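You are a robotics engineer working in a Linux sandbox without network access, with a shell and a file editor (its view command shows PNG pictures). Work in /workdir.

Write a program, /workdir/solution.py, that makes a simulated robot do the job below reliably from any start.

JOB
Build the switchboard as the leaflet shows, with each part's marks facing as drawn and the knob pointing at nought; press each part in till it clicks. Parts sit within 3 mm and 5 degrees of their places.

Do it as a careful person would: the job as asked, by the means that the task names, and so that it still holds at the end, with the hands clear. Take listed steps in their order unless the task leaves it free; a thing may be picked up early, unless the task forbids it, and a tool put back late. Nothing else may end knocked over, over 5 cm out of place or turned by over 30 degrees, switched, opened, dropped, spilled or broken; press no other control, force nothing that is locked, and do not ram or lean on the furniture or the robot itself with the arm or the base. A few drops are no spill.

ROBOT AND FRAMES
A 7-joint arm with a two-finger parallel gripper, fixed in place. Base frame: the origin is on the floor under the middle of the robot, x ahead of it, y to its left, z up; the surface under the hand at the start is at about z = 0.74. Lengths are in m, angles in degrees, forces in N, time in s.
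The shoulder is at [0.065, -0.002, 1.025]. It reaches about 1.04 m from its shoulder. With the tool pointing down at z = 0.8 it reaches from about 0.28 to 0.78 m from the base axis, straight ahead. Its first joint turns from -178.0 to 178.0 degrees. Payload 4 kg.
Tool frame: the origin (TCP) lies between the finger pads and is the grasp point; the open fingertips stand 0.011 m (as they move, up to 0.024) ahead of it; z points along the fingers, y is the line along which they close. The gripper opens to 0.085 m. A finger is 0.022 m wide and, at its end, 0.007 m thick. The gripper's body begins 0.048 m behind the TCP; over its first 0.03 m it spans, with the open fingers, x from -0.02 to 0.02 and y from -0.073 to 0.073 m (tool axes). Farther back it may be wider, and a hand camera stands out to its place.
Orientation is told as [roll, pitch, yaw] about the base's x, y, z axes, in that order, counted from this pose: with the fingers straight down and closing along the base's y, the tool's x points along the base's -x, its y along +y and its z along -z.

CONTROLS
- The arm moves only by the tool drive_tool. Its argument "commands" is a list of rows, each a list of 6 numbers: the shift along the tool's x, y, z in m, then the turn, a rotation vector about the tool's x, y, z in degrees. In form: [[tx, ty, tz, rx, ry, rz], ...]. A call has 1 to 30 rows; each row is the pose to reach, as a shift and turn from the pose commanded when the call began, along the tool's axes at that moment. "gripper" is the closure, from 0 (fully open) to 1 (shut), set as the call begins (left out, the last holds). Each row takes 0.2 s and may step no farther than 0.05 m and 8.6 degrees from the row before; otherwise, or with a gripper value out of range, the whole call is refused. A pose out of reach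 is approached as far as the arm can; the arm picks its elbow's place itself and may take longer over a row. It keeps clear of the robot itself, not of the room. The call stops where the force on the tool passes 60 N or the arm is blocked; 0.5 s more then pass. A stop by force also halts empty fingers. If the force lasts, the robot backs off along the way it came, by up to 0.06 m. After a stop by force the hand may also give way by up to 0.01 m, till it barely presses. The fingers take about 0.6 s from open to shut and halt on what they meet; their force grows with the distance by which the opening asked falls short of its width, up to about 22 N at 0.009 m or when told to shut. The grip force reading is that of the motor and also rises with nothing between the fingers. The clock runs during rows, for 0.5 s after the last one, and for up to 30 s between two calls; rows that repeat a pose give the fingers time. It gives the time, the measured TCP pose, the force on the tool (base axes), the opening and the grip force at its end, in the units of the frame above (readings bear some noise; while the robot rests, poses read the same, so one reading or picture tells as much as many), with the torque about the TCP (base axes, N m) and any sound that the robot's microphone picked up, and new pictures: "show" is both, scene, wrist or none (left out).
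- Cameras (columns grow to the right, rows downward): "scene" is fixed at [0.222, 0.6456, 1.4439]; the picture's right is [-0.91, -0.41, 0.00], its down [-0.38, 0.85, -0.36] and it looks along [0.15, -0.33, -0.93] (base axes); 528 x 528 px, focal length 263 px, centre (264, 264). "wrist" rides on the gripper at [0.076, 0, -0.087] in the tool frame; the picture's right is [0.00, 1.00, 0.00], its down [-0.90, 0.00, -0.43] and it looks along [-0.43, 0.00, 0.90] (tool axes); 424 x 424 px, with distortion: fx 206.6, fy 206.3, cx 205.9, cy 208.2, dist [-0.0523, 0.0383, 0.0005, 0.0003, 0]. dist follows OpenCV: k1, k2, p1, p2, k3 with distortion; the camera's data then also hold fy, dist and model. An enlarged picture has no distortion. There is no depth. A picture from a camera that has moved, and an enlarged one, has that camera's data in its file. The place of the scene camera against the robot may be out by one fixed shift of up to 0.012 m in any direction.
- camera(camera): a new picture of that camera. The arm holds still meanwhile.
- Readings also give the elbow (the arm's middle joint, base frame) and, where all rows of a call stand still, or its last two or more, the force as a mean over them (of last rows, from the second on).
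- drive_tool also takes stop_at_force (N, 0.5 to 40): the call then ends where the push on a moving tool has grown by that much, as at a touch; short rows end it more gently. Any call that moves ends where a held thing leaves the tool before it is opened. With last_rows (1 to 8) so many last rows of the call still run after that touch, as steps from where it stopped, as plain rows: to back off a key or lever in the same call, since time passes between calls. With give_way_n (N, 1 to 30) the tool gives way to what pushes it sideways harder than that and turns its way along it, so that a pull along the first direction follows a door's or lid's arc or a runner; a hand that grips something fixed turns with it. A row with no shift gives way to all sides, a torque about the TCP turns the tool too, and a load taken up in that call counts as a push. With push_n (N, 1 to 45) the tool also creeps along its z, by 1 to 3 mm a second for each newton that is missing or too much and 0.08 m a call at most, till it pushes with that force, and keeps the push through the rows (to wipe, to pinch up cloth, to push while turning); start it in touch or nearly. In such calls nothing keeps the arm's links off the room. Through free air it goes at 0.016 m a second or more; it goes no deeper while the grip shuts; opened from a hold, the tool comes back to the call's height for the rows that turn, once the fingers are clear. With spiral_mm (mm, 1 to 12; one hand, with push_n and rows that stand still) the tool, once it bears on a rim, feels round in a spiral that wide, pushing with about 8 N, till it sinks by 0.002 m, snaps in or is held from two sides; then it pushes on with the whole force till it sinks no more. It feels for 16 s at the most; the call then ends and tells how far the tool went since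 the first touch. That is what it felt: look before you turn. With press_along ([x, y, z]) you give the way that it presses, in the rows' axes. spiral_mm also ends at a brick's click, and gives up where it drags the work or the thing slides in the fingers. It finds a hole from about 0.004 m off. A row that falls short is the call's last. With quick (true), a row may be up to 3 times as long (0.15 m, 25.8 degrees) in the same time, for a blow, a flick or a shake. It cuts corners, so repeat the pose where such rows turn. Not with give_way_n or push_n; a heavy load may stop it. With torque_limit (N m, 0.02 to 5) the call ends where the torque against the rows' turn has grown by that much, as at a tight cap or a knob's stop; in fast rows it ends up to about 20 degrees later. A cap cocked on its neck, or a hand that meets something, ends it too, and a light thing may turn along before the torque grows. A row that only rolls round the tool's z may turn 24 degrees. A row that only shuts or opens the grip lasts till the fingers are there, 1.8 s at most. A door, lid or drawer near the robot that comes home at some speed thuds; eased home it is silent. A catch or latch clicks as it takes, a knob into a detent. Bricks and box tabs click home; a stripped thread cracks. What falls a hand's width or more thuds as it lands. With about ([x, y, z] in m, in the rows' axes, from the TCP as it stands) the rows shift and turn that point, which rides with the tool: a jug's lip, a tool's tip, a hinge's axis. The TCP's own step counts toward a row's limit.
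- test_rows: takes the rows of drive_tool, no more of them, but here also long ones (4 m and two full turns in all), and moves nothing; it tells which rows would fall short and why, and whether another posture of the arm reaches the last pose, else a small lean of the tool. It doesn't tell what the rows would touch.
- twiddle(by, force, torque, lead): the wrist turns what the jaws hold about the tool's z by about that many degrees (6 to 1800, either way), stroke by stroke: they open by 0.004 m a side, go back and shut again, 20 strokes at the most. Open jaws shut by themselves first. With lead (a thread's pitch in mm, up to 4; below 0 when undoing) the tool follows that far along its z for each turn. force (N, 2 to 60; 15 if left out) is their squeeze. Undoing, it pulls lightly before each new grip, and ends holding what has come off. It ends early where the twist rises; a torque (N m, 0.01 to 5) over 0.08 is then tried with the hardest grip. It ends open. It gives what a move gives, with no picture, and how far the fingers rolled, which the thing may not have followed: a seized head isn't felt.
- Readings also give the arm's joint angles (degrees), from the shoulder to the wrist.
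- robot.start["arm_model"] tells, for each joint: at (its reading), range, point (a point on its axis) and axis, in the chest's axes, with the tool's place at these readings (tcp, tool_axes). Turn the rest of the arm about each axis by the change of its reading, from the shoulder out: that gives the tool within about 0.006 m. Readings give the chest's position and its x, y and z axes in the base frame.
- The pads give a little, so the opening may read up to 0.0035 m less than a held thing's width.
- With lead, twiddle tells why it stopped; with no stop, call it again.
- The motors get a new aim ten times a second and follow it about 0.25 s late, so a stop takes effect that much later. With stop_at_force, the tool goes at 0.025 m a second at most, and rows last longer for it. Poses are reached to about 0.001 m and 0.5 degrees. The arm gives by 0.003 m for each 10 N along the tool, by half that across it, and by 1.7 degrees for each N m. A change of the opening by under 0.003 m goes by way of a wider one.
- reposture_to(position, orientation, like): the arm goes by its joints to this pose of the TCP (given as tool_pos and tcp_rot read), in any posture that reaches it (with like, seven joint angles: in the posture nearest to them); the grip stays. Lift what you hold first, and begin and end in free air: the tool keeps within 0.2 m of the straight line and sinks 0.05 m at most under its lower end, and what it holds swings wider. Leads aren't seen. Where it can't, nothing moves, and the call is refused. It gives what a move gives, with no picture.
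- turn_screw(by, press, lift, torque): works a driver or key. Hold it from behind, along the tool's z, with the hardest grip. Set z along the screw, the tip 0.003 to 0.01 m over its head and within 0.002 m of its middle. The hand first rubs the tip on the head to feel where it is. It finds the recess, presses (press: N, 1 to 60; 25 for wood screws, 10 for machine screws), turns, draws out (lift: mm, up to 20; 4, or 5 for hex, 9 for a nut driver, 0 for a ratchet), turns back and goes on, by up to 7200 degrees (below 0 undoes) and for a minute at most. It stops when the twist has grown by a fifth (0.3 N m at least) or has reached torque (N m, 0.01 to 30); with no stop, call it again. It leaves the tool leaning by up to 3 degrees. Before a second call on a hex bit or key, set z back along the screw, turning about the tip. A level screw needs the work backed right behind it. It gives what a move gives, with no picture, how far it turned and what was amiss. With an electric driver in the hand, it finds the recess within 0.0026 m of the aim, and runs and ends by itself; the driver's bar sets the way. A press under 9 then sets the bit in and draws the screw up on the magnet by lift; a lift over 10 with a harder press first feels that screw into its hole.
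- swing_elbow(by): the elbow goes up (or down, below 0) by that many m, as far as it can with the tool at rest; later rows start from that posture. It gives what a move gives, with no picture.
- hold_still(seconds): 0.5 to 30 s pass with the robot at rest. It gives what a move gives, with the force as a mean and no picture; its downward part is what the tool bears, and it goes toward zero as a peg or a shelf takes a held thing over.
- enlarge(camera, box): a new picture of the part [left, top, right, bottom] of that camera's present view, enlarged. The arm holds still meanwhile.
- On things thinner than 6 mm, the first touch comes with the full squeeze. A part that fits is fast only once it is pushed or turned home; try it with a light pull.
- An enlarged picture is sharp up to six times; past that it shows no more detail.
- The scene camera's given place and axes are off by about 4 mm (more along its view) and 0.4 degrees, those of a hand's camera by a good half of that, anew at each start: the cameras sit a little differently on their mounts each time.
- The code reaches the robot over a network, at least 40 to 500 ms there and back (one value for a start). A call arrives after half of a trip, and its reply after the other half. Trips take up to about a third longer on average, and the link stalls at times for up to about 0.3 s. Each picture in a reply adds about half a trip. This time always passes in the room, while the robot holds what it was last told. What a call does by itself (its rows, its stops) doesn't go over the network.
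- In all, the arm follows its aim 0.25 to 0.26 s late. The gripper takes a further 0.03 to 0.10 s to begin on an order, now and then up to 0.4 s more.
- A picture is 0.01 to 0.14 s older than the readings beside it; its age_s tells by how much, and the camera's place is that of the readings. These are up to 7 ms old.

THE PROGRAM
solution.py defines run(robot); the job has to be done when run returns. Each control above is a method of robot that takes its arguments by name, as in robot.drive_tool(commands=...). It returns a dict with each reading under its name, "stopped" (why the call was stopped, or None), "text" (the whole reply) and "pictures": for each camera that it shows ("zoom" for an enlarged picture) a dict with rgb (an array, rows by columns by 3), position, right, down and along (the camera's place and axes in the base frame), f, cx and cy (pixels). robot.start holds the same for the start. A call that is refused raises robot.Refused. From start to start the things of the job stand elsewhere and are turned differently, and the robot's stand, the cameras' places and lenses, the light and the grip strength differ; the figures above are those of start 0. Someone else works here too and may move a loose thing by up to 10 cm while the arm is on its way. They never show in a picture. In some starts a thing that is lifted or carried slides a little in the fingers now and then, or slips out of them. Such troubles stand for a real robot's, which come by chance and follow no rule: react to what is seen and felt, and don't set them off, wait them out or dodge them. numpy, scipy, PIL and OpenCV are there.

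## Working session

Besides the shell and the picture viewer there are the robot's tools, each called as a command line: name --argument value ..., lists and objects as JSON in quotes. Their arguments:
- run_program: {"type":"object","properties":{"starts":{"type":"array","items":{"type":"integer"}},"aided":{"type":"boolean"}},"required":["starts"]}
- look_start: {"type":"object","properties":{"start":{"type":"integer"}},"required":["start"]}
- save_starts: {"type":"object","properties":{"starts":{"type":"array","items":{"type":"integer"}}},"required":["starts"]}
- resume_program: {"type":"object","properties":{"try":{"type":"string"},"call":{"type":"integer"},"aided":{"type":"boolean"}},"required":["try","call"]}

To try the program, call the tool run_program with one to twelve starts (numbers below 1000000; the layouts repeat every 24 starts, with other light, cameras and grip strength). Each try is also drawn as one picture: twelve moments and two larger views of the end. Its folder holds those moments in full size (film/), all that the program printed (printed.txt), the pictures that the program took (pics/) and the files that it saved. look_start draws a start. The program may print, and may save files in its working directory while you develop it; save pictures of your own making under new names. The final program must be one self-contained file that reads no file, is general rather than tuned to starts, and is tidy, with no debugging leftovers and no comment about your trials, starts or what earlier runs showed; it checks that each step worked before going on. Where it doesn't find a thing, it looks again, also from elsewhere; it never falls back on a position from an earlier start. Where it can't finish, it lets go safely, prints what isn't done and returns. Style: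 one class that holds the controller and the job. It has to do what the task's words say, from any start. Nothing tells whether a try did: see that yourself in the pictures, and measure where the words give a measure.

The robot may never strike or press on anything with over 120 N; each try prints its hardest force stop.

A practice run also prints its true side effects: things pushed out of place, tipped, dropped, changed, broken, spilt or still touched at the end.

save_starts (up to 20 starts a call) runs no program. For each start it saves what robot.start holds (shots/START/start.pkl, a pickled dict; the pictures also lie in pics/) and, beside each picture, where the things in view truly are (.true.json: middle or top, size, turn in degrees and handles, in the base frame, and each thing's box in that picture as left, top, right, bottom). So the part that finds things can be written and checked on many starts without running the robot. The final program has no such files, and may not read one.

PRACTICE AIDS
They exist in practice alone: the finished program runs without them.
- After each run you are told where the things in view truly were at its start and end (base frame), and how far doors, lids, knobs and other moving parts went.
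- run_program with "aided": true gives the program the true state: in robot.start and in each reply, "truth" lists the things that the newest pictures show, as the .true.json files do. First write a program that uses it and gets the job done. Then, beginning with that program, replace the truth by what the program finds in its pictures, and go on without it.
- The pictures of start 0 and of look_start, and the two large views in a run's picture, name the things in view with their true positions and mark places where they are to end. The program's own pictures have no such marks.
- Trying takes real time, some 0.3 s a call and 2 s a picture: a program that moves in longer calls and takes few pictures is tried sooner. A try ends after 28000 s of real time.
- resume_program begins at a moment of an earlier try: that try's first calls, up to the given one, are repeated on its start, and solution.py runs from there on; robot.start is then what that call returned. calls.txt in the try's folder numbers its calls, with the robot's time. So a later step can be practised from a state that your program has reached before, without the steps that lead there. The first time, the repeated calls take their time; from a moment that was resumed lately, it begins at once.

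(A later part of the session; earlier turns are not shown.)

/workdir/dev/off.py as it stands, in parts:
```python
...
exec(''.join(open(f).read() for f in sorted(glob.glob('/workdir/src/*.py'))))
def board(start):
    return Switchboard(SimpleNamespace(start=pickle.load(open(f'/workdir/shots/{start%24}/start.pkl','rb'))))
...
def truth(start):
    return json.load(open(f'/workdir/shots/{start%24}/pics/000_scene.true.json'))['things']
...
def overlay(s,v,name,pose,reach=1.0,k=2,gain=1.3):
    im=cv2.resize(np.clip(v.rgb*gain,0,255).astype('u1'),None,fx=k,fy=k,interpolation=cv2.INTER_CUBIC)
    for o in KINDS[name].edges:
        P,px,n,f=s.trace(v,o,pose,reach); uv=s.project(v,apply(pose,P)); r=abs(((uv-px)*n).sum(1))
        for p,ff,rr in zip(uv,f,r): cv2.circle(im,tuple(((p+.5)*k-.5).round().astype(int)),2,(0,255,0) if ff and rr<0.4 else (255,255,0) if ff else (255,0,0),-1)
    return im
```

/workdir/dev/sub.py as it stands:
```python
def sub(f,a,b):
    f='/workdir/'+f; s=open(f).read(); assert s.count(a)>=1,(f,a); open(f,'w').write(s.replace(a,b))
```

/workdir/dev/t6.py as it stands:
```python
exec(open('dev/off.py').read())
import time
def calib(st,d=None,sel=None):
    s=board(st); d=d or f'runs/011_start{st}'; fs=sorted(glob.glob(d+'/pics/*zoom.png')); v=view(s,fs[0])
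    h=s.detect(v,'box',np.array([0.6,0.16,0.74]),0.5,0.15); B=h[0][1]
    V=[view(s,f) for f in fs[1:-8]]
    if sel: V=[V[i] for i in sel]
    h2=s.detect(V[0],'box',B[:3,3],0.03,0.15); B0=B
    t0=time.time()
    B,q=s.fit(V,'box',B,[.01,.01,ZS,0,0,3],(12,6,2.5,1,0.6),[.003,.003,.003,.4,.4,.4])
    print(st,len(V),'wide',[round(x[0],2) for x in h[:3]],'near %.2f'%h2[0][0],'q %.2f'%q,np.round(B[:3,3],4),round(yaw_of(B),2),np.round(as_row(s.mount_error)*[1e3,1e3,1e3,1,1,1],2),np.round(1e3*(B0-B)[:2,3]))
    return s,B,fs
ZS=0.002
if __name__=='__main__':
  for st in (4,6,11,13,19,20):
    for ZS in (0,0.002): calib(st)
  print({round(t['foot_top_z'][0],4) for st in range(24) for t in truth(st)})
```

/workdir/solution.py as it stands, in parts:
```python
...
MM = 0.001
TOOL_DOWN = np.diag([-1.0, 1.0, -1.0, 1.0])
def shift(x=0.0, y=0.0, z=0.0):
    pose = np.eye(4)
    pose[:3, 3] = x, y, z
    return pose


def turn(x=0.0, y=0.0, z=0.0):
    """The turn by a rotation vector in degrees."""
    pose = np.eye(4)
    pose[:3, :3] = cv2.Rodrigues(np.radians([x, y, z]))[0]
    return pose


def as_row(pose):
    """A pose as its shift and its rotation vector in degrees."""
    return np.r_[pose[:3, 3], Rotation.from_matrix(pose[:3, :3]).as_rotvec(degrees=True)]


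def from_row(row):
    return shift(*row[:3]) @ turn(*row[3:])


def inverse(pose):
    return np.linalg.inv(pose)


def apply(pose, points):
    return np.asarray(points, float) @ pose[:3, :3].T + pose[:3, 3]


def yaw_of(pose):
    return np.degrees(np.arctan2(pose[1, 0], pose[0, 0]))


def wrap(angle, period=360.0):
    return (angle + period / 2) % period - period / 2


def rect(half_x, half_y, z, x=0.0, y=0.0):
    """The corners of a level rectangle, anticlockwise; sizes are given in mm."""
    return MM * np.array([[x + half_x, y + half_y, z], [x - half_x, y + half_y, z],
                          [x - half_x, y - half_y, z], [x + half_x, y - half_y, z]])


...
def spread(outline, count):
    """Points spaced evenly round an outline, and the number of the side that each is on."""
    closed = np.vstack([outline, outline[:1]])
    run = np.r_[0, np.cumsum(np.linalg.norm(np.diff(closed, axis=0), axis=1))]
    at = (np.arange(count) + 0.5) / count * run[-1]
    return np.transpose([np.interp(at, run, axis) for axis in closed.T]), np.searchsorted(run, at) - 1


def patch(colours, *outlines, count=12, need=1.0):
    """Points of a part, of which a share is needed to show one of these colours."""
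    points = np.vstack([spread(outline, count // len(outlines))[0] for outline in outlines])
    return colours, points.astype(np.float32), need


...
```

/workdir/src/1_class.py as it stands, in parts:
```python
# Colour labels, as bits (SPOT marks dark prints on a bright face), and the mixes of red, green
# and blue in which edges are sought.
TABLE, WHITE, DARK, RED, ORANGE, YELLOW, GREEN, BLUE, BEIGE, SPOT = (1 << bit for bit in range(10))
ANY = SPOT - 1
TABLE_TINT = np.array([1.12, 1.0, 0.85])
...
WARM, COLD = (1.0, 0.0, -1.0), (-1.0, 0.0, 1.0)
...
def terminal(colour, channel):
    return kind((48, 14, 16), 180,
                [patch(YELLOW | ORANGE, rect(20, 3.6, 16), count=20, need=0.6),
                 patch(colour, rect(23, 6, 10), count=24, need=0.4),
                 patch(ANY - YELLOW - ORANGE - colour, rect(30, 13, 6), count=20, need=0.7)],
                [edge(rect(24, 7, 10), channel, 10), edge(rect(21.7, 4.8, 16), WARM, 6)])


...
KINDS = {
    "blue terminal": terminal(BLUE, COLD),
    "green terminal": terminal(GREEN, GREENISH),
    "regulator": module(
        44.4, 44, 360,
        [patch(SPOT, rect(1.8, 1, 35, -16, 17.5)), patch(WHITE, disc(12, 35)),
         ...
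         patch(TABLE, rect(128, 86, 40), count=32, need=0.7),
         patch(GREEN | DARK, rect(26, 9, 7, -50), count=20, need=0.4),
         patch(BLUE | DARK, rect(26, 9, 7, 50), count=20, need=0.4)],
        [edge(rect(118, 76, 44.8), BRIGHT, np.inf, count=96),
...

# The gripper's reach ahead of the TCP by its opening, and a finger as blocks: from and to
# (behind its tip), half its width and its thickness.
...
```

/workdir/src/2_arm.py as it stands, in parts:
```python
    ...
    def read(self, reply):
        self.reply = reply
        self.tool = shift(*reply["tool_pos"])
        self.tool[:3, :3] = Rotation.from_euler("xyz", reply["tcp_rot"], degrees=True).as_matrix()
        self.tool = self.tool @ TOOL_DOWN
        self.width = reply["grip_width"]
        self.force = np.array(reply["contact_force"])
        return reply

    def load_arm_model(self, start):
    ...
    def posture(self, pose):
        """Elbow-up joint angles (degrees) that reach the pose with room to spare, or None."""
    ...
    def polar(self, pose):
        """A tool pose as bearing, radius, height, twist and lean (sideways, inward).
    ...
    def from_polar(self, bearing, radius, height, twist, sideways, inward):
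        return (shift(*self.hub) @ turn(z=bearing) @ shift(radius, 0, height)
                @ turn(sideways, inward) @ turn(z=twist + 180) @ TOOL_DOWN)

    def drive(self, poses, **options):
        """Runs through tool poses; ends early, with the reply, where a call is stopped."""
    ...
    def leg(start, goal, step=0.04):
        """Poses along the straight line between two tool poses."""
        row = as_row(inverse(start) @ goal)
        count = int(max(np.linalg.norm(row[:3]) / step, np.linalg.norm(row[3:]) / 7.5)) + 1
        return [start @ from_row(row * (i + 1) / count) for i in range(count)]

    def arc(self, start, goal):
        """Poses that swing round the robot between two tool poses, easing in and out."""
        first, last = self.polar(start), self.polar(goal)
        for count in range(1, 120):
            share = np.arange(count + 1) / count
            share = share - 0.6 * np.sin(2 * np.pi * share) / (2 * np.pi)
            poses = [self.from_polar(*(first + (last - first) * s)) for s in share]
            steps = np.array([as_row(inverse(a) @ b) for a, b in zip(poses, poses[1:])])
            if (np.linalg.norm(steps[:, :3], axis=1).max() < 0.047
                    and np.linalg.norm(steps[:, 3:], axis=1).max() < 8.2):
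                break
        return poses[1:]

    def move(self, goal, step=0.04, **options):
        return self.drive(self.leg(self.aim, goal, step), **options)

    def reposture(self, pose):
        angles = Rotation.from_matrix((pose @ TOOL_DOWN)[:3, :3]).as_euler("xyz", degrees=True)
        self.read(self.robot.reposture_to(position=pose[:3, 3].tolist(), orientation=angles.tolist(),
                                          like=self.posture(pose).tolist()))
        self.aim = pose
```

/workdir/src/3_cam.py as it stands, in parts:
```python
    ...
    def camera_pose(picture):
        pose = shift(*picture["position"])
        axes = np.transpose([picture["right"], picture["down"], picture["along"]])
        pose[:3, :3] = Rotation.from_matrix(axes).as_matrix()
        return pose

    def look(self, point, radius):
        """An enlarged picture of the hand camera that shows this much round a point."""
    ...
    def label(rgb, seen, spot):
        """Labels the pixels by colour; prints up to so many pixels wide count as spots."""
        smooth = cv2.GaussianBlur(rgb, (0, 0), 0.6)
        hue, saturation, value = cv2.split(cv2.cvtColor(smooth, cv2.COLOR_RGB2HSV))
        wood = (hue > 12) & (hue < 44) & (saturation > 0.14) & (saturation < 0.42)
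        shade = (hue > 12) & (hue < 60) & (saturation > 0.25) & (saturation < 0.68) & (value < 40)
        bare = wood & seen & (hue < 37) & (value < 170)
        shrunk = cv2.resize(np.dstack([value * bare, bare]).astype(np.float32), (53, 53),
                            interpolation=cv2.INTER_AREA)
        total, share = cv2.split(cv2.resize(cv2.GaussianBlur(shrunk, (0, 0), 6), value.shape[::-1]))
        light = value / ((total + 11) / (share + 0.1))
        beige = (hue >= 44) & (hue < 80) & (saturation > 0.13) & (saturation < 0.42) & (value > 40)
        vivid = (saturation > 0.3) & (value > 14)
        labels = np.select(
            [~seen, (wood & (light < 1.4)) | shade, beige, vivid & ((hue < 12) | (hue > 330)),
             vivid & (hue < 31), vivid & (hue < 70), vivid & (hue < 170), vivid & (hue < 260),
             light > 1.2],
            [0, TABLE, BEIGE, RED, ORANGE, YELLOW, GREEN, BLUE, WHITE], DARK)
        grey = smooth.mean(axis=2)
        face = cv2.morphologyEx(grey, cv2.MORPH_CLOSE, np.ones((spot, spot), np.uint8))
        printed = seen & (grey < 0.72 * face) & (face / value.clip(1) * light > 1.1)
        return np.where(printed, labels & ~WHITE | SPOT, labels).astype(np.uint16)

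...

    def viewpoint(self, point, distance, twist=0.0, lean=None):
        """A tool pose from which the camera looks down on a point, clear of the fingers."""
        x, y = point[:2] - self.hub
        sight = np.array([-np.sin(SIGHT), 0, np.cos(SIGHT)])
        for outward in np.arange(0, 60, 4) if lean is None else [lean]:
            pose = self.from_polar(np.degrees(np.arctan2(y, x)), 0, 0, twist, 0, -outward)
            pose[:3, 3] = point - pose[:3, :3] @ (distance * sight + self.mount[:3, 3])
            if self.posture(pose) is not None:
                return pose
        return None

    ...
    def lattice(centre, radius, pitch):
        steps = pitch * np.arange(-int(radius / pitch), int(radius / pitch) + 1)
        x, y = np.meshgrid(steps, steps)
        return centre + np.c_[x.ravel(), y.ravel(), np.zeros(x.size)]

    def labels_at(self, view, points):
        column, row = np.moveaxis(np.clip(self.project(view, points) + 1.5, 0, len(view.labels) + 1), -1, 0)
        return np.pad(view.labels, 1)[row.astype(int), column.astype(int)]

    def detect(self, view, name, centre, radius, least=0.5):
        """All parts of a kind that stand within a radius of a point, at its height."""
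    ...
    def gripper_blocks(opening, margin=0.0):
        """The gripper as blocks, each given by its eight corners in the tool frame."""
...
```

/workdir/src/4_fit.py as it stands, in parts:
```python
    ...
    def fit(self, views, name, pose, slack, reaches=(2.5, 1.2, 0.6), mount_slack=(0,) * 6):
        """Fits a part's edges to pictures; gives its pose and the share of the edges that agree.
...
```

View /workdir/dev/a.png

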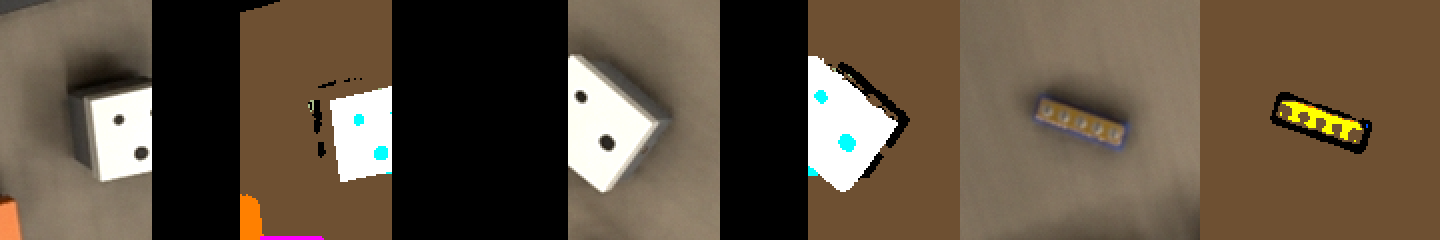

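```bash
cd /workdir
python3 - <<'E'
exec(open('dev/sub.py').read())
sub('src/1_class.py','''# Colour labels, as bits (SPOT marks dark prints on a bright face), and the mixes of red, green
# and blue in which edges are sought.
TABLE, WHITE, DARK, RED, ORANGE, YELLOW, GREEN, BLUE, BEIGE, SPOT = (1 << bit for bit in range(10))
ANY = SPOT - 1''','''# Colour labels, as bits; SPOT (a dark print on a bright face) and TINGE (faintly blue) come on
# top of the others.  Then the mixes of red, green and blue in which edges are sought.
TABLE, WHITE, DARK, RED, ORANGE, YELLOW, GREEN, BLUE, BEIGE, SPOT, TINGE = (1 << i for i in range(11))
ANY = SPOT - 1''')
sub('src/1_class.py','patch(ANY - YELLOW - ORANGE - colour,','patch(ANY & ~(YELLOW | ORANGE | colour),')
sub('src/1_class.py','terminal(BLUE, COLD)','terminal(BLUE | TINGE, COLD)')
sub('src/1_class.py','patch(GREEN | DARK, rect(26','patch(GREEN | SPOT | DARK, rect(26')
sub('src/1_class.py','patch(BLUE | DARK, rect(26','patch(BLUE | SPOT | DARK, rect(26')
sub('src/3_cam.py','''        return np.where(printed, labels & ~WHITE | SPOT, labels).astype(np.uint16)''','''        tinged = seen & (hue > 190) & (hue < 300) & (saturation > 0.08)
        return (np.where(printed, labels & ~WHITE | SPOT, labels) | TINGE * tinged).astype(np.uint16)''')
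s=open('src/1_class.py').read()
a=s.index("# The gripper's reach")
s=s[:a]+'''
def grip(width, low, top, x=0.0, y=0.0, across=0.0, tilt=None):
    """A way to pinch a part at (x, y), from its low to its top height (mm), along its y turned by
    "across".  With a tilt it serves to press the part in, leaning by that much at the most."""
    return SimpleNamespace(width=width * MM, low=low * MM, top=top * MM, tilt=tilt,
                           place=shift(x * MM, y * MM) @ turn(z=across))


def end_bar_grips(width, middle, thick):
    return [grip(width, 1.2, thick, x, y, 90) for x in (-middle, middle) for y in (-37.5, 37.5)]


GRIPS = {name: [grip(44.6, 28, 35, tilt=16), grip(part.size[0] / MM, 22, 35, across=90), grip(44.6, 22, 35)]
         for name, part in KINDS.items()}
GRIPS["blue terminal"] = GRIPS["green terminal"] = [
    grip(14, 4.8, 10, tilt=12), grip(48, 4.8, 10, across=90, tilt=8),
    grip(14, 1.5, 10), grip(48, 1.5, 10, across=90)]
GRIPS["fuse carrier"] = [grip(30, 15.5, 24, tilt=16), grip(30, 12, 24), grip(14, 12, 24, across=90)]
GRIPS["knob"] = [*(grip(30, 6, 16, across=angle, tilt=16) for angle in range(0, 180, 30)),
                 *(grip(30, 2, 16, across=angle) for angle in range(0, 180, 30))]
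GRIPS["frame"] = [grip(42, 1.2, 10, tilt=24), *end_bar_grips(28.5, 103.75, 10)]
GRIPS["cover"] = [*(grip(12, 11, 17, x, tilt=12) for x in (0, -20, 20)), grip(12, 8, 17),
                  *end_bar_grips(32, 107, 7)]

# The leaflet's steps: each part with the place of its foot on the board and the height from which
# it is lowered there (mm).  The board's x runs from the green seat to the blue one.
SLOT, UPPER, LOWER, SEATED = 22.5, 37.5, -37.5, 23.6
STEPS = [
    ("blue terminal", (50, 0, 4), 14), ("green terminal", (-50, 0, 4), 14),
    ("frame", (0, 0, 39), 54),
    *((name, (slot * SLOT, row, SEATED), 68) for name, slot, row in (
        ("regulator", 1, UPPER), ("socket", -3, UPPER), ("socket", 3, LOWER),
        ("rocker", -1.5, UPPER), ("rocker", -0.5, UPPER), ("rocker", 2.5, UPPER), ("rocker", 3.5, UPPER),
        ("rocker", 1.5, LOWER), ("usb", 0.5, LOWER), ("usb", -0.5, LOWER),
        ("bell push", -1.5, LOWER), ("indicator", -2.5, LOWER), ("fuse module", -3.5, LOWER))),
    ("fuse carrier", (-3.5 * SLOT, LOWER, SEATED + 21), 68), ("knob", (SLOT, UPPER, SEATED + 35), 76),
    ("cover", (0, 0, 49), 82)]

# The gripper's reach ahead of the TCP by its opening, its closure by its opening, and a finger as
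# blocks: from and to (behind its tip), half its width and its thickness.
TIP = (MM * np.array([21, 34, 47, 60, 85]), MM * np.array([24, 23, 21.4, 19, 11]))
CLOSURE = (MM * np.array([0, 21.4, 34.4, 47.3, 60.4, 85.3]), (1, 0.75, 0.6, 0.45, 0.3, 0))
FINGER = MM * np.array([[0, 18, 11, 7.5], [18, 38, 11, 15], [38, 62, 20, 30]])

ELBOW = (18, 141)
JOINT_ROOM = np.array([170, 120, 120, 145, 150, 112, 165])
SIGHT = np.radians(8)

# Heights over the table: of the fingertips on their way and before a grasp, and of a carried part.
TRAVEL, POISED, CARRIED = 0.125, 0.052, 0.085

# Where the camera looks, on the board's axes, to see all of the table.
SURVEY = ((-0.14, -0.24), (-0.42, -0.24), (-0.48, 0), (-0.42, 0.22), (-0.22, 0), (-0.14, 0.2),
          (0.14, 0.2), (0.22, 0), (0.42, 0.22), (0.48, 0), (0.42, -0.24), (0.14, -0.24))


class Stuck(Exception):
    """The job cannot go on."""


class Switchboard:
    def __init__(self, robot):
        self.robot = robot
        self.sounds = []
        self.read(robot.start)
        self.aim = self.tool
        self.load_arm_model(robot.start)
        self.mount = inverse(self.tool) @ self.camera_pose(robot.start["pictures"]["wrist"])
        self.mount_error = np.eye(4)
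        self.table_colour = None
        self.table = 0.74
        self.board = None
        self.loose = []
'''
open('src/1_class.py','w').write(s)
sub('src/2_arm.py','''        self.force = np.array(reply["contact_force"])
''','''        self.force = np.array(reply["contact_force"])
        self.sounds += [sound for sound in ("snap", "pop", "thud") if sound in str(reply.get("heard"))]
''')
s=open('src/2_arm.py').read()
a=s.index("    def arc(")
s=s[:a]+'''    def move(self, goal, step=0.04, **options):
        return self.drive(self.leg(self.aim, goal, step), **options)

    def swing(self, start, goal, hold):
        """Tool poses that carry a part level round the robot, easing in and out, or None."""
        ends = []
        for pose in (start, goal):
            x, y = pose[:2, 3] - self.hub
            bearing = np.degrees(np.arctan2(y, x))
            ends.append([bearing, np.hypot(x, y), pose[2, 3], yaw_of(pose) - bearing])
        first, change = np.array(ends[0]), np.diff(ends, axis=0)[0]
        twist = self.polar(goal @ hold)[3] - self.polar(start @ hold)[3]
        change[3] = twist + wrap(change[3] - twist)
        leans = [as_row(turn(z=-yaw_of(pose)) @ pose)[3:] for pose in (start, goal)]

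        def at(share, inward):
            bearing, radius, height, yaw = first + change * share
            return (shift(*self.hub) @ turn(z=bearing) @ shift(radius - inward * np.sin(np.pi * share), 0, height)
                    @ turn(z=yaw) @ turn(*leans[0] + (leans[1] - leans[0]) * share) @ hold)

        for inward in (0, 0.04, 0.08, 0.13, 0.18):
            if all(self.posture(at(share, inward)) is not None for share in np.linspace(0, 1, 9)):
                for count in range(2, 200, 2):
                    shares = np.arange(count + 1) / count
                    poses = [at(s - 0.7 * np.sin(2 * np.pi * s) / (2 * np.pi), inward) for s in shares]
                    steps = np.array([as_row(inverse(a) @ b) for a, b in zip(poses, poses[1:])])
                    if np.linalg.norm(steps.reshape(-1, 2, 3) / [[0.04], [8.2]], axis=2).max() < 1:
                        return poses[1:]
        return None

    def reposture(self, pose, like=None):
        """Goes by the joints to a pose; this also pins down what the arm is aiming at."""
        like = self.posture(pose) if like is None else like
        if like is None:
            raise Stuck("a pose is out of reach")
        angles = Rotation.from_matrix((pose @ TOOL_DOWN)[:3, :3]).as_euler("xyz", degrees=True)
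        self.read(self.robot.reposture_to(position=pose[:3, 3].tolist(), orientation=angles.tolist(),
                                          like=[float(angle) for angle in like]))
        self.aim = self.tool if self.reply["stopped"] else pose

    def settle(self, pose):
        """Goes exactly to a pose close by, keeping the posture."""
        self.reposture(pose, self.reply["joint angles"])

    def rise(self, height=TRAVEL):
        """Lifts the fingertips straight up to a height over the table."""
        lift = self.table + height - apply(self.aim, [0, 0, TIP[1][0]])[2]
        if lift > 0.01:
            self.move(shift(z=lift) @ self.aim, 0.025)

    def travel(self, pose):
        self.rise()
        self.reposture(pose)

    def open_to(self, width):
        self.drive([self.aim], gripper=float(np.interp(width, *CLOSURE)))
'''
open('src/2_arm.py','w').write(s)
open('src/5_find.py','w').write('''
    # ------------------------------------------------------------------ finding things

    def view_from_above(self, point, distance, radius):
        pose = self.viewpoint(point, distance)
        if pose is None:
            return None
        self.travel(pose)
        return self.look(point, radius)

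    def find_box(self):
        for bearing in (15, -35, 65, -85, 115):
            point = apply(shift(*self.hub, self.table) @ turn(z=bearing), [0.56, 0, 0])
            view = self.view_from_above(point, 0.5, 0.45)
            for _, pose in self.detect(view, "box", point, 0.5, 0.25)[:2]:
                if self.measure_box(pose):
                    return
        raise Stuck("the box was not found")

    def measure_box(self, pose):
        """Fits the box's place and the error of the camera's mount to views from several sides."""
        middle = apply(pose, [0, 0, 0.03])
        views = [self.view_from_above(middle, 0.3, 0.16)]
        if views[0] is None:
            return False
        pose, share = self.fit(views, "box", pose, (0.01, 0.01, 0.01, 0, 0, 3), (15, 8, 4, 2))
        if share < 0.4:
            return False
        for distance, twist, sideways, outward in ((0.28, 0, 28, 4), (0.28, 0, -28, 4), (0.28, 0, 0, 30)):
            self.travel(self.viewpoint(middle, distance, twist, sideways, outward))
            views.append(self.look(middle, 0.16))
        for twist in (-90, 90):
            self.travel(self.from_polar(*self.polar(shift(*middle) @ TOOL_DOWN)[:2], self.table + 0.14, twist, 0, 0))
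            views.append(self.look(middle, 0.14))
        pose, share = self.fit(views, "box", shift(z=self.table - pose[2, 3]) @ pose, (0.01, 0.01, 0.002, 0, 0, 3),
                               (8, 4, 2.5, 1, 0.6), (3 * MM, 3 * MM, 3 * MM, 0.4, 0.4, 0.4))
        seats = [self.labels_at(views[0], apply(pose, spread(rect(26, 9, 7, x), 40)[0])) for x in (-50, 50)]
        green, blue = ([np.count_nonzero(seat & colour) for seat in seats] for colour in (GREEN, BLUE))
        if share < 0.6 or min(max(green), max(blue)) < 8:
            self.mount_error = np.eye(4)
            return False
        self.board = pose if green[0] + blue[1] > green[1] + blue[0] else pose @ turn(z=180)
        self.table = pose[2, 3]
        return True

    def survey(self):
        for x, y in SURVEY:
            point = apply(self.board, [x, y, 0])
            view = self.view_from_above(point, 0.4, 0.22)
            if view is not None:
                self.notice(view, point, 0.22)

    def in_sight(self, view, name, pose):
        size = KINDS[name].size / MM
        outline = spread(rect(size[0] / 2 + 2, size[1] / 2 + 2, min(size[2], 35)), 24)[0]
        return np.mean(self.labels_at(view, apply(pose, outline)) > 0) > (0.6 if size[0] > 100 else 0.95)

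    @staticmethod
    def gap_to(name, pose, points):
        """How far points lie outside a part's footprint."""
        local = apply(inverse(pose), points)[..., :2]
        if name == "knob":
            return np.linalg.norm(local, axis=-1) - KINDS[name].size[0] / 2
        beyond = abs(local) - KINDS[name].size[:2] / 2
        return np.linalg.norm(beyond.clip(0), axis=-1) + beyond.max(axis=-1).clip(None, 0)

    def overlap(self, one, other):
        return min(self.gap_to(a.name, a.pose, b.pose[:3, 3]) for a, b in ((one, other), (other, one))) < 3 * MM

    def notice(self, view, centre, radius):
        """Brings the list of loose parts up to date with what a picture shows round a point."""
        seen = []
        for name in KINDS.keys() - {"box"}:
            for score, pose in self.detect(view, name, centre, radius):
                if self.in_sight(view, name, pose) and self.gap_to("box", self.board, pose[:3, 3]) > 0:
                    pose, share = self.fit([view], name, pose, (3 * MM, 3 * MM, 0, 0, 0, 5))
                    seen.append(SimpleNamespace(name=name, pose=pose, score=score * share))
        fresh = []
        for part in sorted(seen, key=lambda part: -part.score - (part.name == "frame")):
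            if part.score > 0.3 and not any(self.overlap(part, other) for other in fresh):
                fresh.append(part)
        for old in self.loose:
            rivals = [part for part in fresh if self.overlap(old, part)]
            covered = (self.in_sight(view, old.name, old.pose)
                       and abs(old.pose[:2, 3] - centre[:2]).max() < radius - 0.01)
            if all(part.name != old.name and part.score < old.score for part in rivals) and not covered:
                fresh = [part for part in fresh if not any(part is rival for rival in rivals)] + [old]
        self.loose = fresh
''')
sub('src/3_cam.py','''twist=0.0, lean=None):''','''twist=0.0, sideways=0.0, outward=0.0):''')
sub('src/3_cam.py','''        for outward in np.arange(0, 60, 4) if lean is None else [lean]:
            pose = self.from_polar(np.degrees(np.arctan2(y, x)), 0, 0, twist, 0, -outward)''','''        for lean in np.arange(outward, 60, 4):
            pose = self.from_polar(np.degrees(np.arctan2(y, x)), 0, 0, twist, sideways, -lean)''')
open('src/6_plan.py','w').write('''
    # ------------------------------------------------------------------ choosing a grip

    @staticmethod
    def hold_of(way, tilt, flip):
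        """The tool's pose in a part's frame for a grip that leans about the closing line."""
        lean = turn(y=tilt)
        across, back = np.meshgrid(np.linspace(-11, 11, 12), np.linspace(0, 30, 31))
        pad = apply(lean, MM * np.c_[across.ravel(), np.zeros(back.size), back.ravel()])
        height = way.low - pad[:, 2].min()
        middle = pad[pad[:, 2] + height < way.top, 0].mean()
        return (way.place @ shift(-middle, 0, height) @ lean @ turn(z=flip) @ TOOL_DOWN
                @ shift(z=-np.interp(way.width, *TIP)))

    def clearance(self, tool, opening, part):
        """The least gap between the gripper, on its way down to a pose, and the things about."""
        steps = np.linspace(0, 1, 4)
        mix = np.array(np.meshgrid(steps, steps, steps)).reshape(3, -1).T
        points = apply(tool, np.vstack([block.min(axis=0) + mix * np.ptp(block, axis=0)
                                        for block in self.gripper_blocks(opening)]))
        things = [(other.name, other.pose, other.pose[2, 3] + KINDS[other.name].size[2])
                  for other in self.loose if other is not part]
        if part.pose[2, 3] < self.table + 0.02:
            things.append(("box", self.board, self.table + 0.065))
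        return min([self.gap_to(name, pose, points[points[:, 2] < top + 2 * MM]).min(initial=1.0)
                    for name, pose, top in things] + [1.0])

    def raised(self, pose, height):
        """A pose lifted or lowered to a height over the table."""
        return shift(z=self.table + height - pose[2, 3]) @ pose

    def grasps(self, part, final):
        """The grasps that reach a part, best first; final ones also serve to press it in."""
        found = []
        for way in GRIPS[part.name]:
            if final and way.tilt is None:
                continue
            for flip, side in ((0, 1), (0, -1), (180, 1), (180, -1)):
                for tilt in range(0 if side > 0 else 4, (way.tilt if final else 56) + 1, 4):
                    hold = self.hold_of(way, side * tilt, flip)
                    tool = part.pose @ hold
                    _, _, _, twist, _, inward = self.polar(tool)
                    if tilt > 30 and inward < 0 and abs(twist) > 100:
                        break
                    if self.posture(self.raised(part.pose, TRAVEL - way.low) @ hold) is None:
                        continue
                    if self.posture(tool) is None:
                        continue
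                    for play in (7 * MM, 5 * MM, 3 * MM):
                        gap = self.clearance(tool, way.width + 2 * play, part)
                        if gap > 3 * MM:
                            break
                    cost = tilt / 8 + (abs(twist) / 140) ** 4 + 0.05 * GRIPS[part.name].index(way)
                    if gap > 0.5 * MM:
                        found.append(SimpleNamespace(way=way, hold=hold, opening=way.width + 2 * play,
                                                     cost=cost + max(0, 8 - (gap + play) / MM)))
                        if gap > 3 * MM:
                            break
        return sorted(found, key=lambda grasp: grasp.cost)

    def can_carry(self, part, goal, grasp):
        return (self.posture(goal @ grasp.hold) is not None and self.swing(
            self.raised(part.pose, CARRIED), self.raised(goal, CARRIED), grasp.hold) is not None)

    def alike(self, name, pose):
        return [pose @ turn(z=yaw) for yaw in range(0, 360, KINDS[name].symmetry)]

    def plan_fitting(self, part, seat):
        """A grasp that takes a part straight to its seat, with that seat, or None."""
        for grasp in self.grasps(part, final=True):
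            twist = self.polar(part.pose @ grasp.hold)[3]
            goals = self.alike(part.name, seat)
            for goal in sorted(goals, key=lambda goal: abs(self.polar(goal @ grasp.hold)[3] - twist)):
                if self.can_carry(part, goal, grasp):
                    return grasp, goal
        return None

    def plan_staging(self, part, spot, seat):
        """A grasp that brings a part to a spot, turned so that it can be fitted from there."""
        bearings = [self.polar(shift(*point) @ TOOL_DOWN)[0] for point in (part.pose[:3, 3], spot)]
        for grasp in self.grasps(part, final=False):
            for extra in (0, 30, -30, 60, -60):
                goal = shift(*spot) @ turn(z=yaw_of(part.pose) + bearings[1] - bearings[0] + extra)
                if part.name == "frame" and abs(wrap(yaw_of(goal) - yaw_of(self.board), 180)) < 20:
                    continue
                staged = SimpleNamespace(name=part.name, pose=goal)
                if self.can_carry(part, goal, grasp) and self.plan_fitting(staged, seat):
                    return grasp, goal
        return None

    def free_spots(self, part):
        """Spots within easy reach with room for a part and the fingers, nearest first."""
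        room = np.hypot(*KINDS[part.name].size[:2]) / 2 + 0.03
        spots = apply(self.board, self.lattice(np.zeros(3), 0.48, 0.015))
        radius = np.linalg.norm(spots[:, :2] - self.hub, axis=1)
        spots = spots[(radius > 0.4) & (radius < 0.66) & (apply(inverse(self.board), spots)[:, 1] < 0.18)
                      & (apply(inverse(self.board), spots)[:, 1] > room - 0.38)]
        gaps = np.min([self.gap_to(other.name, other.pose, spots) for other in self.loose if other is not part]
                      + [self.gap_to("box", self.board, spots) - 0.03], axis=0)
        cost = np.linalg.norm(spots - part.pose[:3, 3], axis=1) + 20 * (room - gaps).clip(0)
        chosen = []
        for spot in spots[np.argsort(cost)][:400]:
            if all(np.linalg.norm(spot - other) > 0.05 for other in chosen):
                chosen.append(spot)
        return chosen[:6], room

    def is_bare(self, spot, radius):
        view = self.view_from_above(spot, max(0.25, 2 * radius), radius + 0.06)
        if view is None:
            return False
        self.notice(view, spot, radius + 0.06)
        points = self.lattice(spot, radius, radius / 10)
        points = points[np.linalg.norm(points - spot, axis=1) < radius]
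        return np.mean(self.labels_at(view, points) & TABLE > 0) > 0.96
''')
open('src/7_job.py','w').write('''
    # ------------------------------------------------------------------ handling parts

    def hover(self, part, grasp):
        """Goes over a part and looks whether it and its neighbours still stand as planned for."""
        self.travel(self.raised(part.pose, TRAVEL - grasp.way.low) @ grasp.hold)
        self.open_to(grasp.opening)
        if part.pose[2, 3] > self.table + 0.02:
            return part
        radius = 0.08 + KINDS[part.name].size[0] / 2
        self.notice(self.look(part.pose[:3, 3], radius), part.pose[:3, 3], radius)
        for now in self.loose:
            turned = wrap(yaw_of(now.pose) - yaw_of(part.pose), KINDS[part.name].symmetry)
            if now.name == part.name and np.linalg.norm(now.pose[:3, 3] - part.pose[:3, 3]) < 6 * MM and abs(turned) < 8:
                now.pose = shift(*now.pose[:3, 3]) @ turn(z=yaw_of(part.pose) + turned)
                if self.clearance(now.pose @ grasp.hold, grasp.opening, now) > 0:
                    return now
        return None

    def close_look(self, name, pose):
        size = KINDS[name].size
        return self.look(apply(pose, [0, 0, 0.7 * size[2]]), np.hypot(*size[:2]) / 2 + 0.015)

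    def take(self, part, grasp):
        """Grasps and lifts a part; gives the tool's pose in the part's frame, or None."""
        part = self.hover(part, grasp)
        if part is None:
            log("  hover failed")
            return None
        poise = shift(z=max(self.table + POISED - part.pose[2, 3] - grasp.way.low, 0.02))
        self.settle(poise @ part.pose @ grasp.hold)
        view = self.close_look(part.name, part.pose)
        pose, share = self.fit([view], part.name, part.pose, (3 * MM, 3 * MM, 0, 0, 0, 4), (4, 2, 1, 0.6))
        log("  pre", inverse(part.pose) @ pose, share, keep=(view, part.name, pose))
        if share < 0.45:
            return None
        part.pose = pose
        if self.move(shift(z=3 * MM) @ pose @ grasp.hold, 0.005, stop_at_force=5)["stopped"]:
            log("  blocked")
            return None
        self.settle(pose @ grasp.hold)
        self.drive([self.aim], gripper=1.0)
        log("  grip", inverse(pose) @ self.tool @ inverse(grasp.hold), self.width - grasp.way.width)
        if abs(self.width - grasp.way.width) > 3 * MM:
            self.open_to(grasp.opening)
            return None
        slip = as_row(inverse(grasp.hold) @ inverse(pose) @ self.tool)
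        hold = grasp.hold @ from_row(slip * [1, 0, 1, 0, 1, 0])
        self.loose = [other for other in self.loose if other is not part]
        self.move(self.raised(pose, CARRIED) @ hold, 0.02)
        return hold

    def carry(self, goal, hold):
        path = self.swing(self.aim @ inverse(hold), self.raised(goal, CARRIED), hold)
        if path is None:
            raise Stuck("no way to carry a part")
        self.drive(path)

    def check_hold(self, name, hold):
        """Measures how a part sits in the fingers; gives the hold as it is now, or None."""
        pose = self.tool @ inverse(hold)
        view = self.close_look(name, pose)
        now, share = self.fit([view], name, pose, (3 * MM, 3 * MM, 0, 0, 0, 1))
        full, full_share = self.fit([view], name, pose, (3 * MM, 3 * MM, 3 * MM, 2, 4, 1))
        log("  hand", inverse(pose) @ now, share, inverse(pose) @ full, full_share, keep=(view, name, pose))
        return hold

    def press_in(self, name, seat, hold, height):
        """Lowers the part in the hand into its seat; tells whether it clicked in."""
        for _ in range(3):
            self.settle(self.raised(seat, height) @ hold)
            hold = self.check_hold(name, hold)
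            self.sounds.clear()
            self.move(shift(z=-6 * MM) @ seat @ hold, 0.004, stop_at_force=8)
            log("  touch", inverse(seat) @ self.tool @ inverse(hold), self.sounds)
            if "snap" not in self.sounds:
                self.drive([self.aim] * 6, push_n=12, spiral_mm=3)
                log("  SPIRAL", inverse(seat) @ self.tool @ inverse(hold), self.sounds)
            if "snap" in self.sounds:
                return True
            self.move(self.raised(seat, height) @ hold, 0.01)
        return False

    def let_go(self):
        self.open_to(self.width + 7 * MM)
        self.rise()

    def set_down(self, name, goal, hold):
        self.settle(shift(z=0.015) @ goal @ hold)
        hold = self.check_hold(name, hold)
        self.move(shift(z=-6 * MM) @ goal @ hold, 0.003, stop_at_force=3)
        log("  down", inverse(goal) @ self.tool @ inverse(hold))
        self.let_go()
        self.loose.append(SimpleNamespace(name=name, pose=goal, score=1.0))

    def bring_near(self, part, seat):
        """Moves a part that cannot be fitted from where it stands to a better spot."""
        spots, room = self.free_spots(part)
        if part.name == "frame":
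            spots = [apply(self.board, [0, 0, KINDS["box"].size[2]])]
        for spot in spots:
            plan = self.plan_staging(part, spot, seat)
            if plan and (part.name == "frame" or self.is_bare(spot, room - 0.01)):
                grasp, goal = plan
                log(" stage", self.polar(part.pose @ grasp.hold).round(2), grasp.way.width)
                hold = self.take(part, grasp)
                if hold is not None:
                    self.carry(goal, hold)
                    self.set_down(part.name, goal, hold)
                return
        raise Stuck(f"the {part.name} is out of reach")

    # ------------------------------------------------------------------ the job

    def install(self, name, seat, height):
        for _ in range(8):
            parts = [part for part in self.loose if part.name == name]
            if not parts:
                self.survey()
                continue
            part = max(parts, key=lambda part: min(part.score, 0.6) - 0.1 * self.polar(part.pose @ TOOL_DOWN)[1])
            plan = self.plan_fitting(part, seat)
            if plan is None:
                self.bring_near(part, seat)
                continue
            grasp, goal = plan
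            log(name, self.reply["clock"], part.score, self.polar(part.pose @ grasp.hold).round(2))
            hold = self.take(part, grasp)
            if hold is None:
                continue
            self.carry(goal, hold)
            if self.press_in(name, goal, hold, height):
                self.let_go()
                return
            raise Stuck(f"the {name} does not click in")
        raise Stuck(f"the {name} could not be taken")

    def build(self):
        self.find_box()
        log("box", self.board, self.mount_error)
        self.survey()
        log([(part.name[:6], round(part.score, 2)) for part in self.loose])
        for name, place, height in STEPS:
            self.install(name, self.board @ shift(*MM * np.array(place)), height * MM)


def run(robot):
    Switchboard(robot).build()
''')
open('dev/log.py','w').write('''

_KEPT=[]
def log(*items, keep=None):
    import pickle
    out=[]
    for x in items:
        if isinstance(x,np.ndarray) and x.shape==(4,4): out.append('['+' '.join('%.1f'%v for v in as_row(x)*[1e3,1e3,1e3,1,1,1])+']')
        elif isinstance(x,float): out.append('%.3g'%x)
        else: out.append(str(x))
    with open('log.txt','a') as f: f.write(' '.join(out)+'\\n')
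    if keep:
        v=keep[0]; _KEPT.append(1)
        pickle.dump((items[0].strip(),dict(vars(v),rgb=v.rgb.astype('f2')),*keep[1:]),open('keep%03d.pkl'%len(_KEPT),'wb'))
''')
open('dev/build.sh','w').write('cd /workdir; cat src/*.py dev/log.py $1 > solution.py; python3 -m py_compile solution.py\n')
sub('dev/off.py',"def board(start):","def log(*a,**k): pass\ndef board(start):")
E
sh dev/build.sh; python3 - <<'E'
exec(open('dev/off.py').read())
import time
NM={'green earth terminal':'green terminal','blue neutral terminal':'blue terminal','grid frame':'frame','socket module':'socket','rocker switch':'rocker','fan regulator':'regulator','red indicator':'indicator','usb module':'usb','regulator knob':'knob'}
for st,B in ((10,(0.6446,-0.1004,-90)),(20,(0.598,0.385,-45)),(11,(0.6944,-0.1003,-90))):
    s=board(st); s.board=shift(B[0],B[1],0.74)@turn(z=B[2])
    s.loose=[SimpleNamespace(name=NM.get(t['name'],t['name']),pose=shift(*t['centre'][:2],0.74)@turn(z=t['yaw']),score=1) for t in truth(st)]
    out=[]
    for name,place,h in STEPS:
        c=[p for p in s.loose if p.name==name]
        if not c: continue
        p=c[0]; seat=s.board@shift(*MM*np.array(place)); t0=time.time(); pl=s.plan_fitting(p,seat); tag=''
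        if pl is None:
            spots,room=s.free_spots(p); tag='STAGE'
            pl=s.plan_staging(p,apply(s.board,[0,0,.045]) if name=='frame' else spots[0],seat)
        out.append('%s %s r%.2f %s %.1fs'%(name[:6],tag,s.polar(p.pose@TOOL_DOWN)[1],None if pl is None else s.polar(p.pose@pl[0].hold)[3:].round(),time.time()-t0))
        s.loose=[q for q in s.loose if q is not p]
    print(st,'; '.join(out))
E
```

```text
Traceback (most recent call last):
  File "<stdin>", line 14, in <module>
  File "<string>", line 814, in plan_staging
  File "<string>", line 786, in grasps
ValueError: The truth value of an array with more than one element is ambiguous. Use a.any() or a.all()
```

```bash
cd /workdir && python3 - <<'E'
exec(open('dev/sub.py').read())
sub('src/6_plan.py','for way in GRIPS[part.name]:','for rank, way in enumerate(GRIPS[part.name]):')
sub('src/6_plan.py','0.05 * GRIPS[part.name].index(way)','0.05 * rank')
E
cat > dev/t7.py <<'E'
exec(open('dev/off.py').read())
import time
NM={'green earth terminal':'green terminal','blue neutral terminal':'blue terminal','grid frame':'frame','socket module':'socket','rocker switch':'rocker','fan regulator':'regulator','red indicator':'indicator','usb module':'usb','regulator knob':'knob'}
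for st,B in ((10,(0.6446,-0.1004,-90)),(20,(0.598,0.385,-45)),(11,(0.6944,-0.1003,-90))):
    s=board(st); s.board=shift(B[0],B[1],0.74)@turn(z=B[2])
    s.loose=[SimpleNamespace(name=NM.get(t['name'],t['name']),pose=shift(*t['centre'][:2],0.74)@turn(z=t['yaw']),score=1) for t in truth(st)]
    out=[]
    for name,place,h in STEPS:
        c=[p for p in s.loose if p.name==name]
        if not c: continue
        p=c[0]; seat=s.board@shift(*MM*np.array(place)); t0=time.time(); pl=s.plan_fitting(p,seat); tag=''
        if pl is None:
            spots,room=s.free_spots(p); tag='STAGE'
            pl=s.plan_staging(p,apply(s.board,[0,0,.045]) if name=='frame' else spots[0],seat)
        out.append('%s %s r%.2f %s %.1fs'%(name[:6],tag,s.polar(p.pose@TOOL_DOWN)[1],None if pl is None else s.polar(p.pose@pl[0].hold)[3:].round(),time.time()-t0))
        s.loose=[q for q in s.loose if q is not p]
    print(st,'; '.join(out))
E
sh dev/build.sh; wc -l solution.py; python3 dev/t7.py
```

```text
1009 solution.py
10 blue t  r0.49 [-14.   0.   0.] 0.0s; green   r0.45 [-37.   0.   0.] 0.0s; frame STAGE r0.75 [-10.   0.   0.] 1.1s; regula  r0.61 [-21.   0.   0.] 0.0s; socket  r0.55 [-26.   0.   0.] 0.0s; socket  r0.58 [-55.   0.   0.] 0.0s; rocker  r0.51 [74.  0.  0.] 0.0s; rocker  r0.56 [60.  0.  0.] 0.0s; rocker  r0.52 [53.  0.  0.] 0.0s; rocker  r0.43 [52.  0.  0.] 0.0s; rocker  r0.32 [29.  0.  0.] 0.0s; usb STAGE r0.81 [-13.  -5. -19.] 0.8s; usb  r0.58 [6. 0. 0.] 0.0s; bell p  r0.44 [43.  0.  0.] 0.0s; indica  r0.65 [69.  0.  0.] 0.0s; fuse m  r0.32 [-82.   0.   0.] 0.0s
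20 blue t  r0.69 [24.  0.  0.] 0.0s; green   r0.43 [-8.  0.  0.] 0.0s; frame STAGE r0.83 [ -6.  -1. -12.] 1.2s; regula  r0.55 [-32.   0.   0.] 0.0s; socket  r0.69 [-86.   0.   0.] 0.0s; socket  r0.48 [51.  0.  0.] 0.0s; rocker  r0.71 [61.  4. -2.] 0.1s; rocker  r0.67 [79.  0.  0.] 0.0s; rocker  r0.61 [ 5. -0.  4.] 0.1s; rocker  r0.62 [166.  -2.  -8.] 0.1s; rocker  r0.49 [-47.   0.   0.] 0.0s; usb STAGE r0.88 [ -1.  -1. -32.] 0.9s; usb  r0.54 [35.  0.  0.] 0.0s; bell p  r0.66 [-56.   0.   0.] 0.0s; indica  r0.53 [-18.   0.   0.] 0.0s; fuse m  r0.41 [58.  0.  0.] 0.0s
11 blue t  r0.50 [-34.   0.   0.] 0.0s; green   r0.45 [-9.  0.  0.] 0.0s; frame STAGE r0.80 [-6. -1. -8.] 1.1s; regula  r0.67 [80.  0.  0.] 0.1s; socket  r0.52 [-65.   0.   0.] 0.0s; socket  r0.52 [-61.   0.   0.] 0.0s; rocker  r0.68 [80.  0.  0.] 0.0s; rocker  r0.60 [77.  0.  0.] 0.0s; rocker  r0.65 [65.  0.  0.] 0.0s; rocker  r0.58 [-50.   0.   0.] 0.0s; rocker  r0.52 [-21.   0.   0.] 0.0s; usb  r0.77 [-17.  -5. -15.] 0.1s; usb  r0.64 [70.  0.  0.] 0.0s; bell p  r0.53 [-67.   0.   0.] 0.0s; indica  r0.71 [-82.  -4.  -1.] 0.1s; fuse m  r0.41 [-81.   0.   0.] 0.0s
```

```bash
cd /workdir && wc -l src/*
```

```text
   91 src/0_head.py
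  176 src/1_class.py
  151 src/2_arm.py
  154 src/3_cam.py
   73 src/4_fit.py
   88 src/5_find.py
  114 src/6_plan.py
  148 src/7_job.py
  995 total
```

run_program --starts '[10]'

```text
start 10: the program crashed; ended at 157 s after 85 calls; force stops 0; side effects: none; picture: runs/017_start10/film.png
truly, at the start (base frame, m): green earth terminal middle [0.433, -0.25, 0.748], turned 109.0 degrees; blue neutral terminal middle [0.425, -0.333, 0.748], turned 34.0 degrees; grid frame middle [0.767, 0.242, 0.745], turned 92.0 degrees; socket module middle [0.559, 0.232, 0.757], turned -1.0 degrees; rocker switch middle [0.552, 0.127, 0.759], turned -92.0 degrees; rocker switch middle [0.593, 0.173, 0.759], turned -102.0 degrees; fan regulator middle [0.552, 0.361, 0.762], turned -165.0 degrees; rocker switch middle [0.577, 0.079, 0.759], turned 62.0 degrees; rocker switch middle [0.447, 0.192, 0.759], turned -102.0 degrees; fuse module middle [0.37, -0.074, 0.757], turned 85.0 degrees; red indicator middle [0.624, -0.32, 0.759], turned 39.0 degrees; bell push middle [0.469, -0.173, 0.76], turned 20.0 degrees; usb module middle [0.843, -0.221, 0.757], turned 61.0 degrees; usb module middle [0.518, -0.362, 0.757], turned 148.0 degrees; rocker switch middle [0.375, 0.02, 0.759], turned -147.0 degrees; socket module middle [0.561, -0.286, 0.757], turned 95.0 degrees
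truly, at the end (base frame, m): green earth terminal middle [0.433, -0.25, 0.748], turned 109.0 degrees; blue neutral terminal middle [0.425, -0.333, 0.748], turned 34.0 degrees; grid frame middle [0.767, 0.242, 0.745], turned 92.0 degrees; socket module middle [0.559, 0.232, 0.757], turned -1.0 degrees; rocker switch middle [0.552, 0.127, 0.759], turned -92.0 degrees; rocker switch middle [0.593, 0.173, 0.759], turned -102.0 degrees; fan regulator middle [0.552, 0.361, 0.762], turned -165.0 degrees; rocker switch middle [0.577, 0.079, 0.759], turned 62.0 degrees; rocker switch middle [0.447, 0.192, 0.759], turned -102.0 degrees; fuse module middle [0.37, -0.074, 0.757], turned 85.0 degrees; bell push middle [0.469, -0.173, 0.76], turned 20.0 degrees; usb module middle [0.518, -0.362, 0.757], turned 148.0 degrees; rocker switch middle [0.375, 0.02, 0.759], turned -147.0 degrees; socket module middle [0.561, -0.286, 0.757], turned 95.0 degrees; regulator knob middle [0.61, -0.39, 0.748], turned 170.0 degrees; fuse carrier middle [0.759, -0.268, 0.752], turned 179.0 degrees
Traceback (most recent call last):
  File "solution.py", line 995, in run
    Switchboard(robot).build()
    ~~~~~~~~~~~~~~~~~~~~~~~~^^
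  File "solution.py", line 991, in build
    self.install(name, self.board @ shift(*MM * np.array(place)), height * MM)
    ~~~~~~~~~~~~^^^^^^^^^^^^^^^^^^^^^^^^^^^^^^^^^^^^^^^^^^^^^^^^^^^^^^^^^^^^^^
  File "solution.py", line 983, in install
    raise Stuck(f"the {name} could not be taken")
<run_path>.Stuck: the blue terminal could not be taken
```

```bash
cd /workdir; d=$(ls -d runs/* | tail -1); cat $d/log.txt | cut -c1-330
```

```text
box [644.7 -100.3 739.7 0.0 0.0 -89.9] [-0.6 -1.8 2.8 0.0 -0.0 -0.0]
[('fuse m', np.float64(0.91)), ('bell p', np.float64(0.55)), ('blue t', np.float64(0.46)), ('green ', np.float64(0.34)), ('usb', np.float64(1.0)), ('knob', np.float64(0.59)), ('knob', np.float64(0.38)), ('knob', np.float64(0.35)), ('knob', np.float64(0.3)), ('socket', np.float64(0.76)), ('fuse c', np.float64(0.72)), ('indica', n
blue terminal 109 0.463 [-42.39   0.49   0.77 -13.94   0.     0.  ]
  pre [0.2 -0.4 0.0 0.0 0.0 -0.1] 0.413
blue terminal 117 0.369 [-42.37   0.49   0.77 -13.89   0.     0.  ]
  pre [-0.0 -0.3 0.0 0.0 0.0 -0.0] 0.435
blue terminal 123 0.372 [-42.35   0.49   0.77 -14.04   0.     0.  ]
  pre [0.3 -0.1 0.0 0.0 0.0 -0.2] 0.413
blue terminal 128 0.369 [-42.38   0.49   0.77 -13.85   0.     0.  ]
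  pre [0.0 -0.4 0.0 0.0 0.0 0.1] 0.413
blue terminal 134 0.369 [-42.35   0.49   0.77 -14.12   0.     0.  ]
  pre [0.2 -0.5 0.0 0.0 0.0 -0.0] 0.413
blue terminal 140 0.369 [-42.37   0.49   0.77 -14.1    0.     0.  ]
  pre [0.2 -0.3 0.0 0.0 0.0 -0.0] 0.435
blue terminal 146 0.369 [-42.39   0.49   0.77 -13.99   0.     0.  ]
  pre [0.1 -0.3 0.0 0.0 0.0 -0.0] 0.413
blue terminal 151 0.372 [-42.37   0.49   0.77 -14.04   0.     0.  ]
  pre [0.4 -0.2 0.0 0.0 0.0 -0.1] 0.424
```

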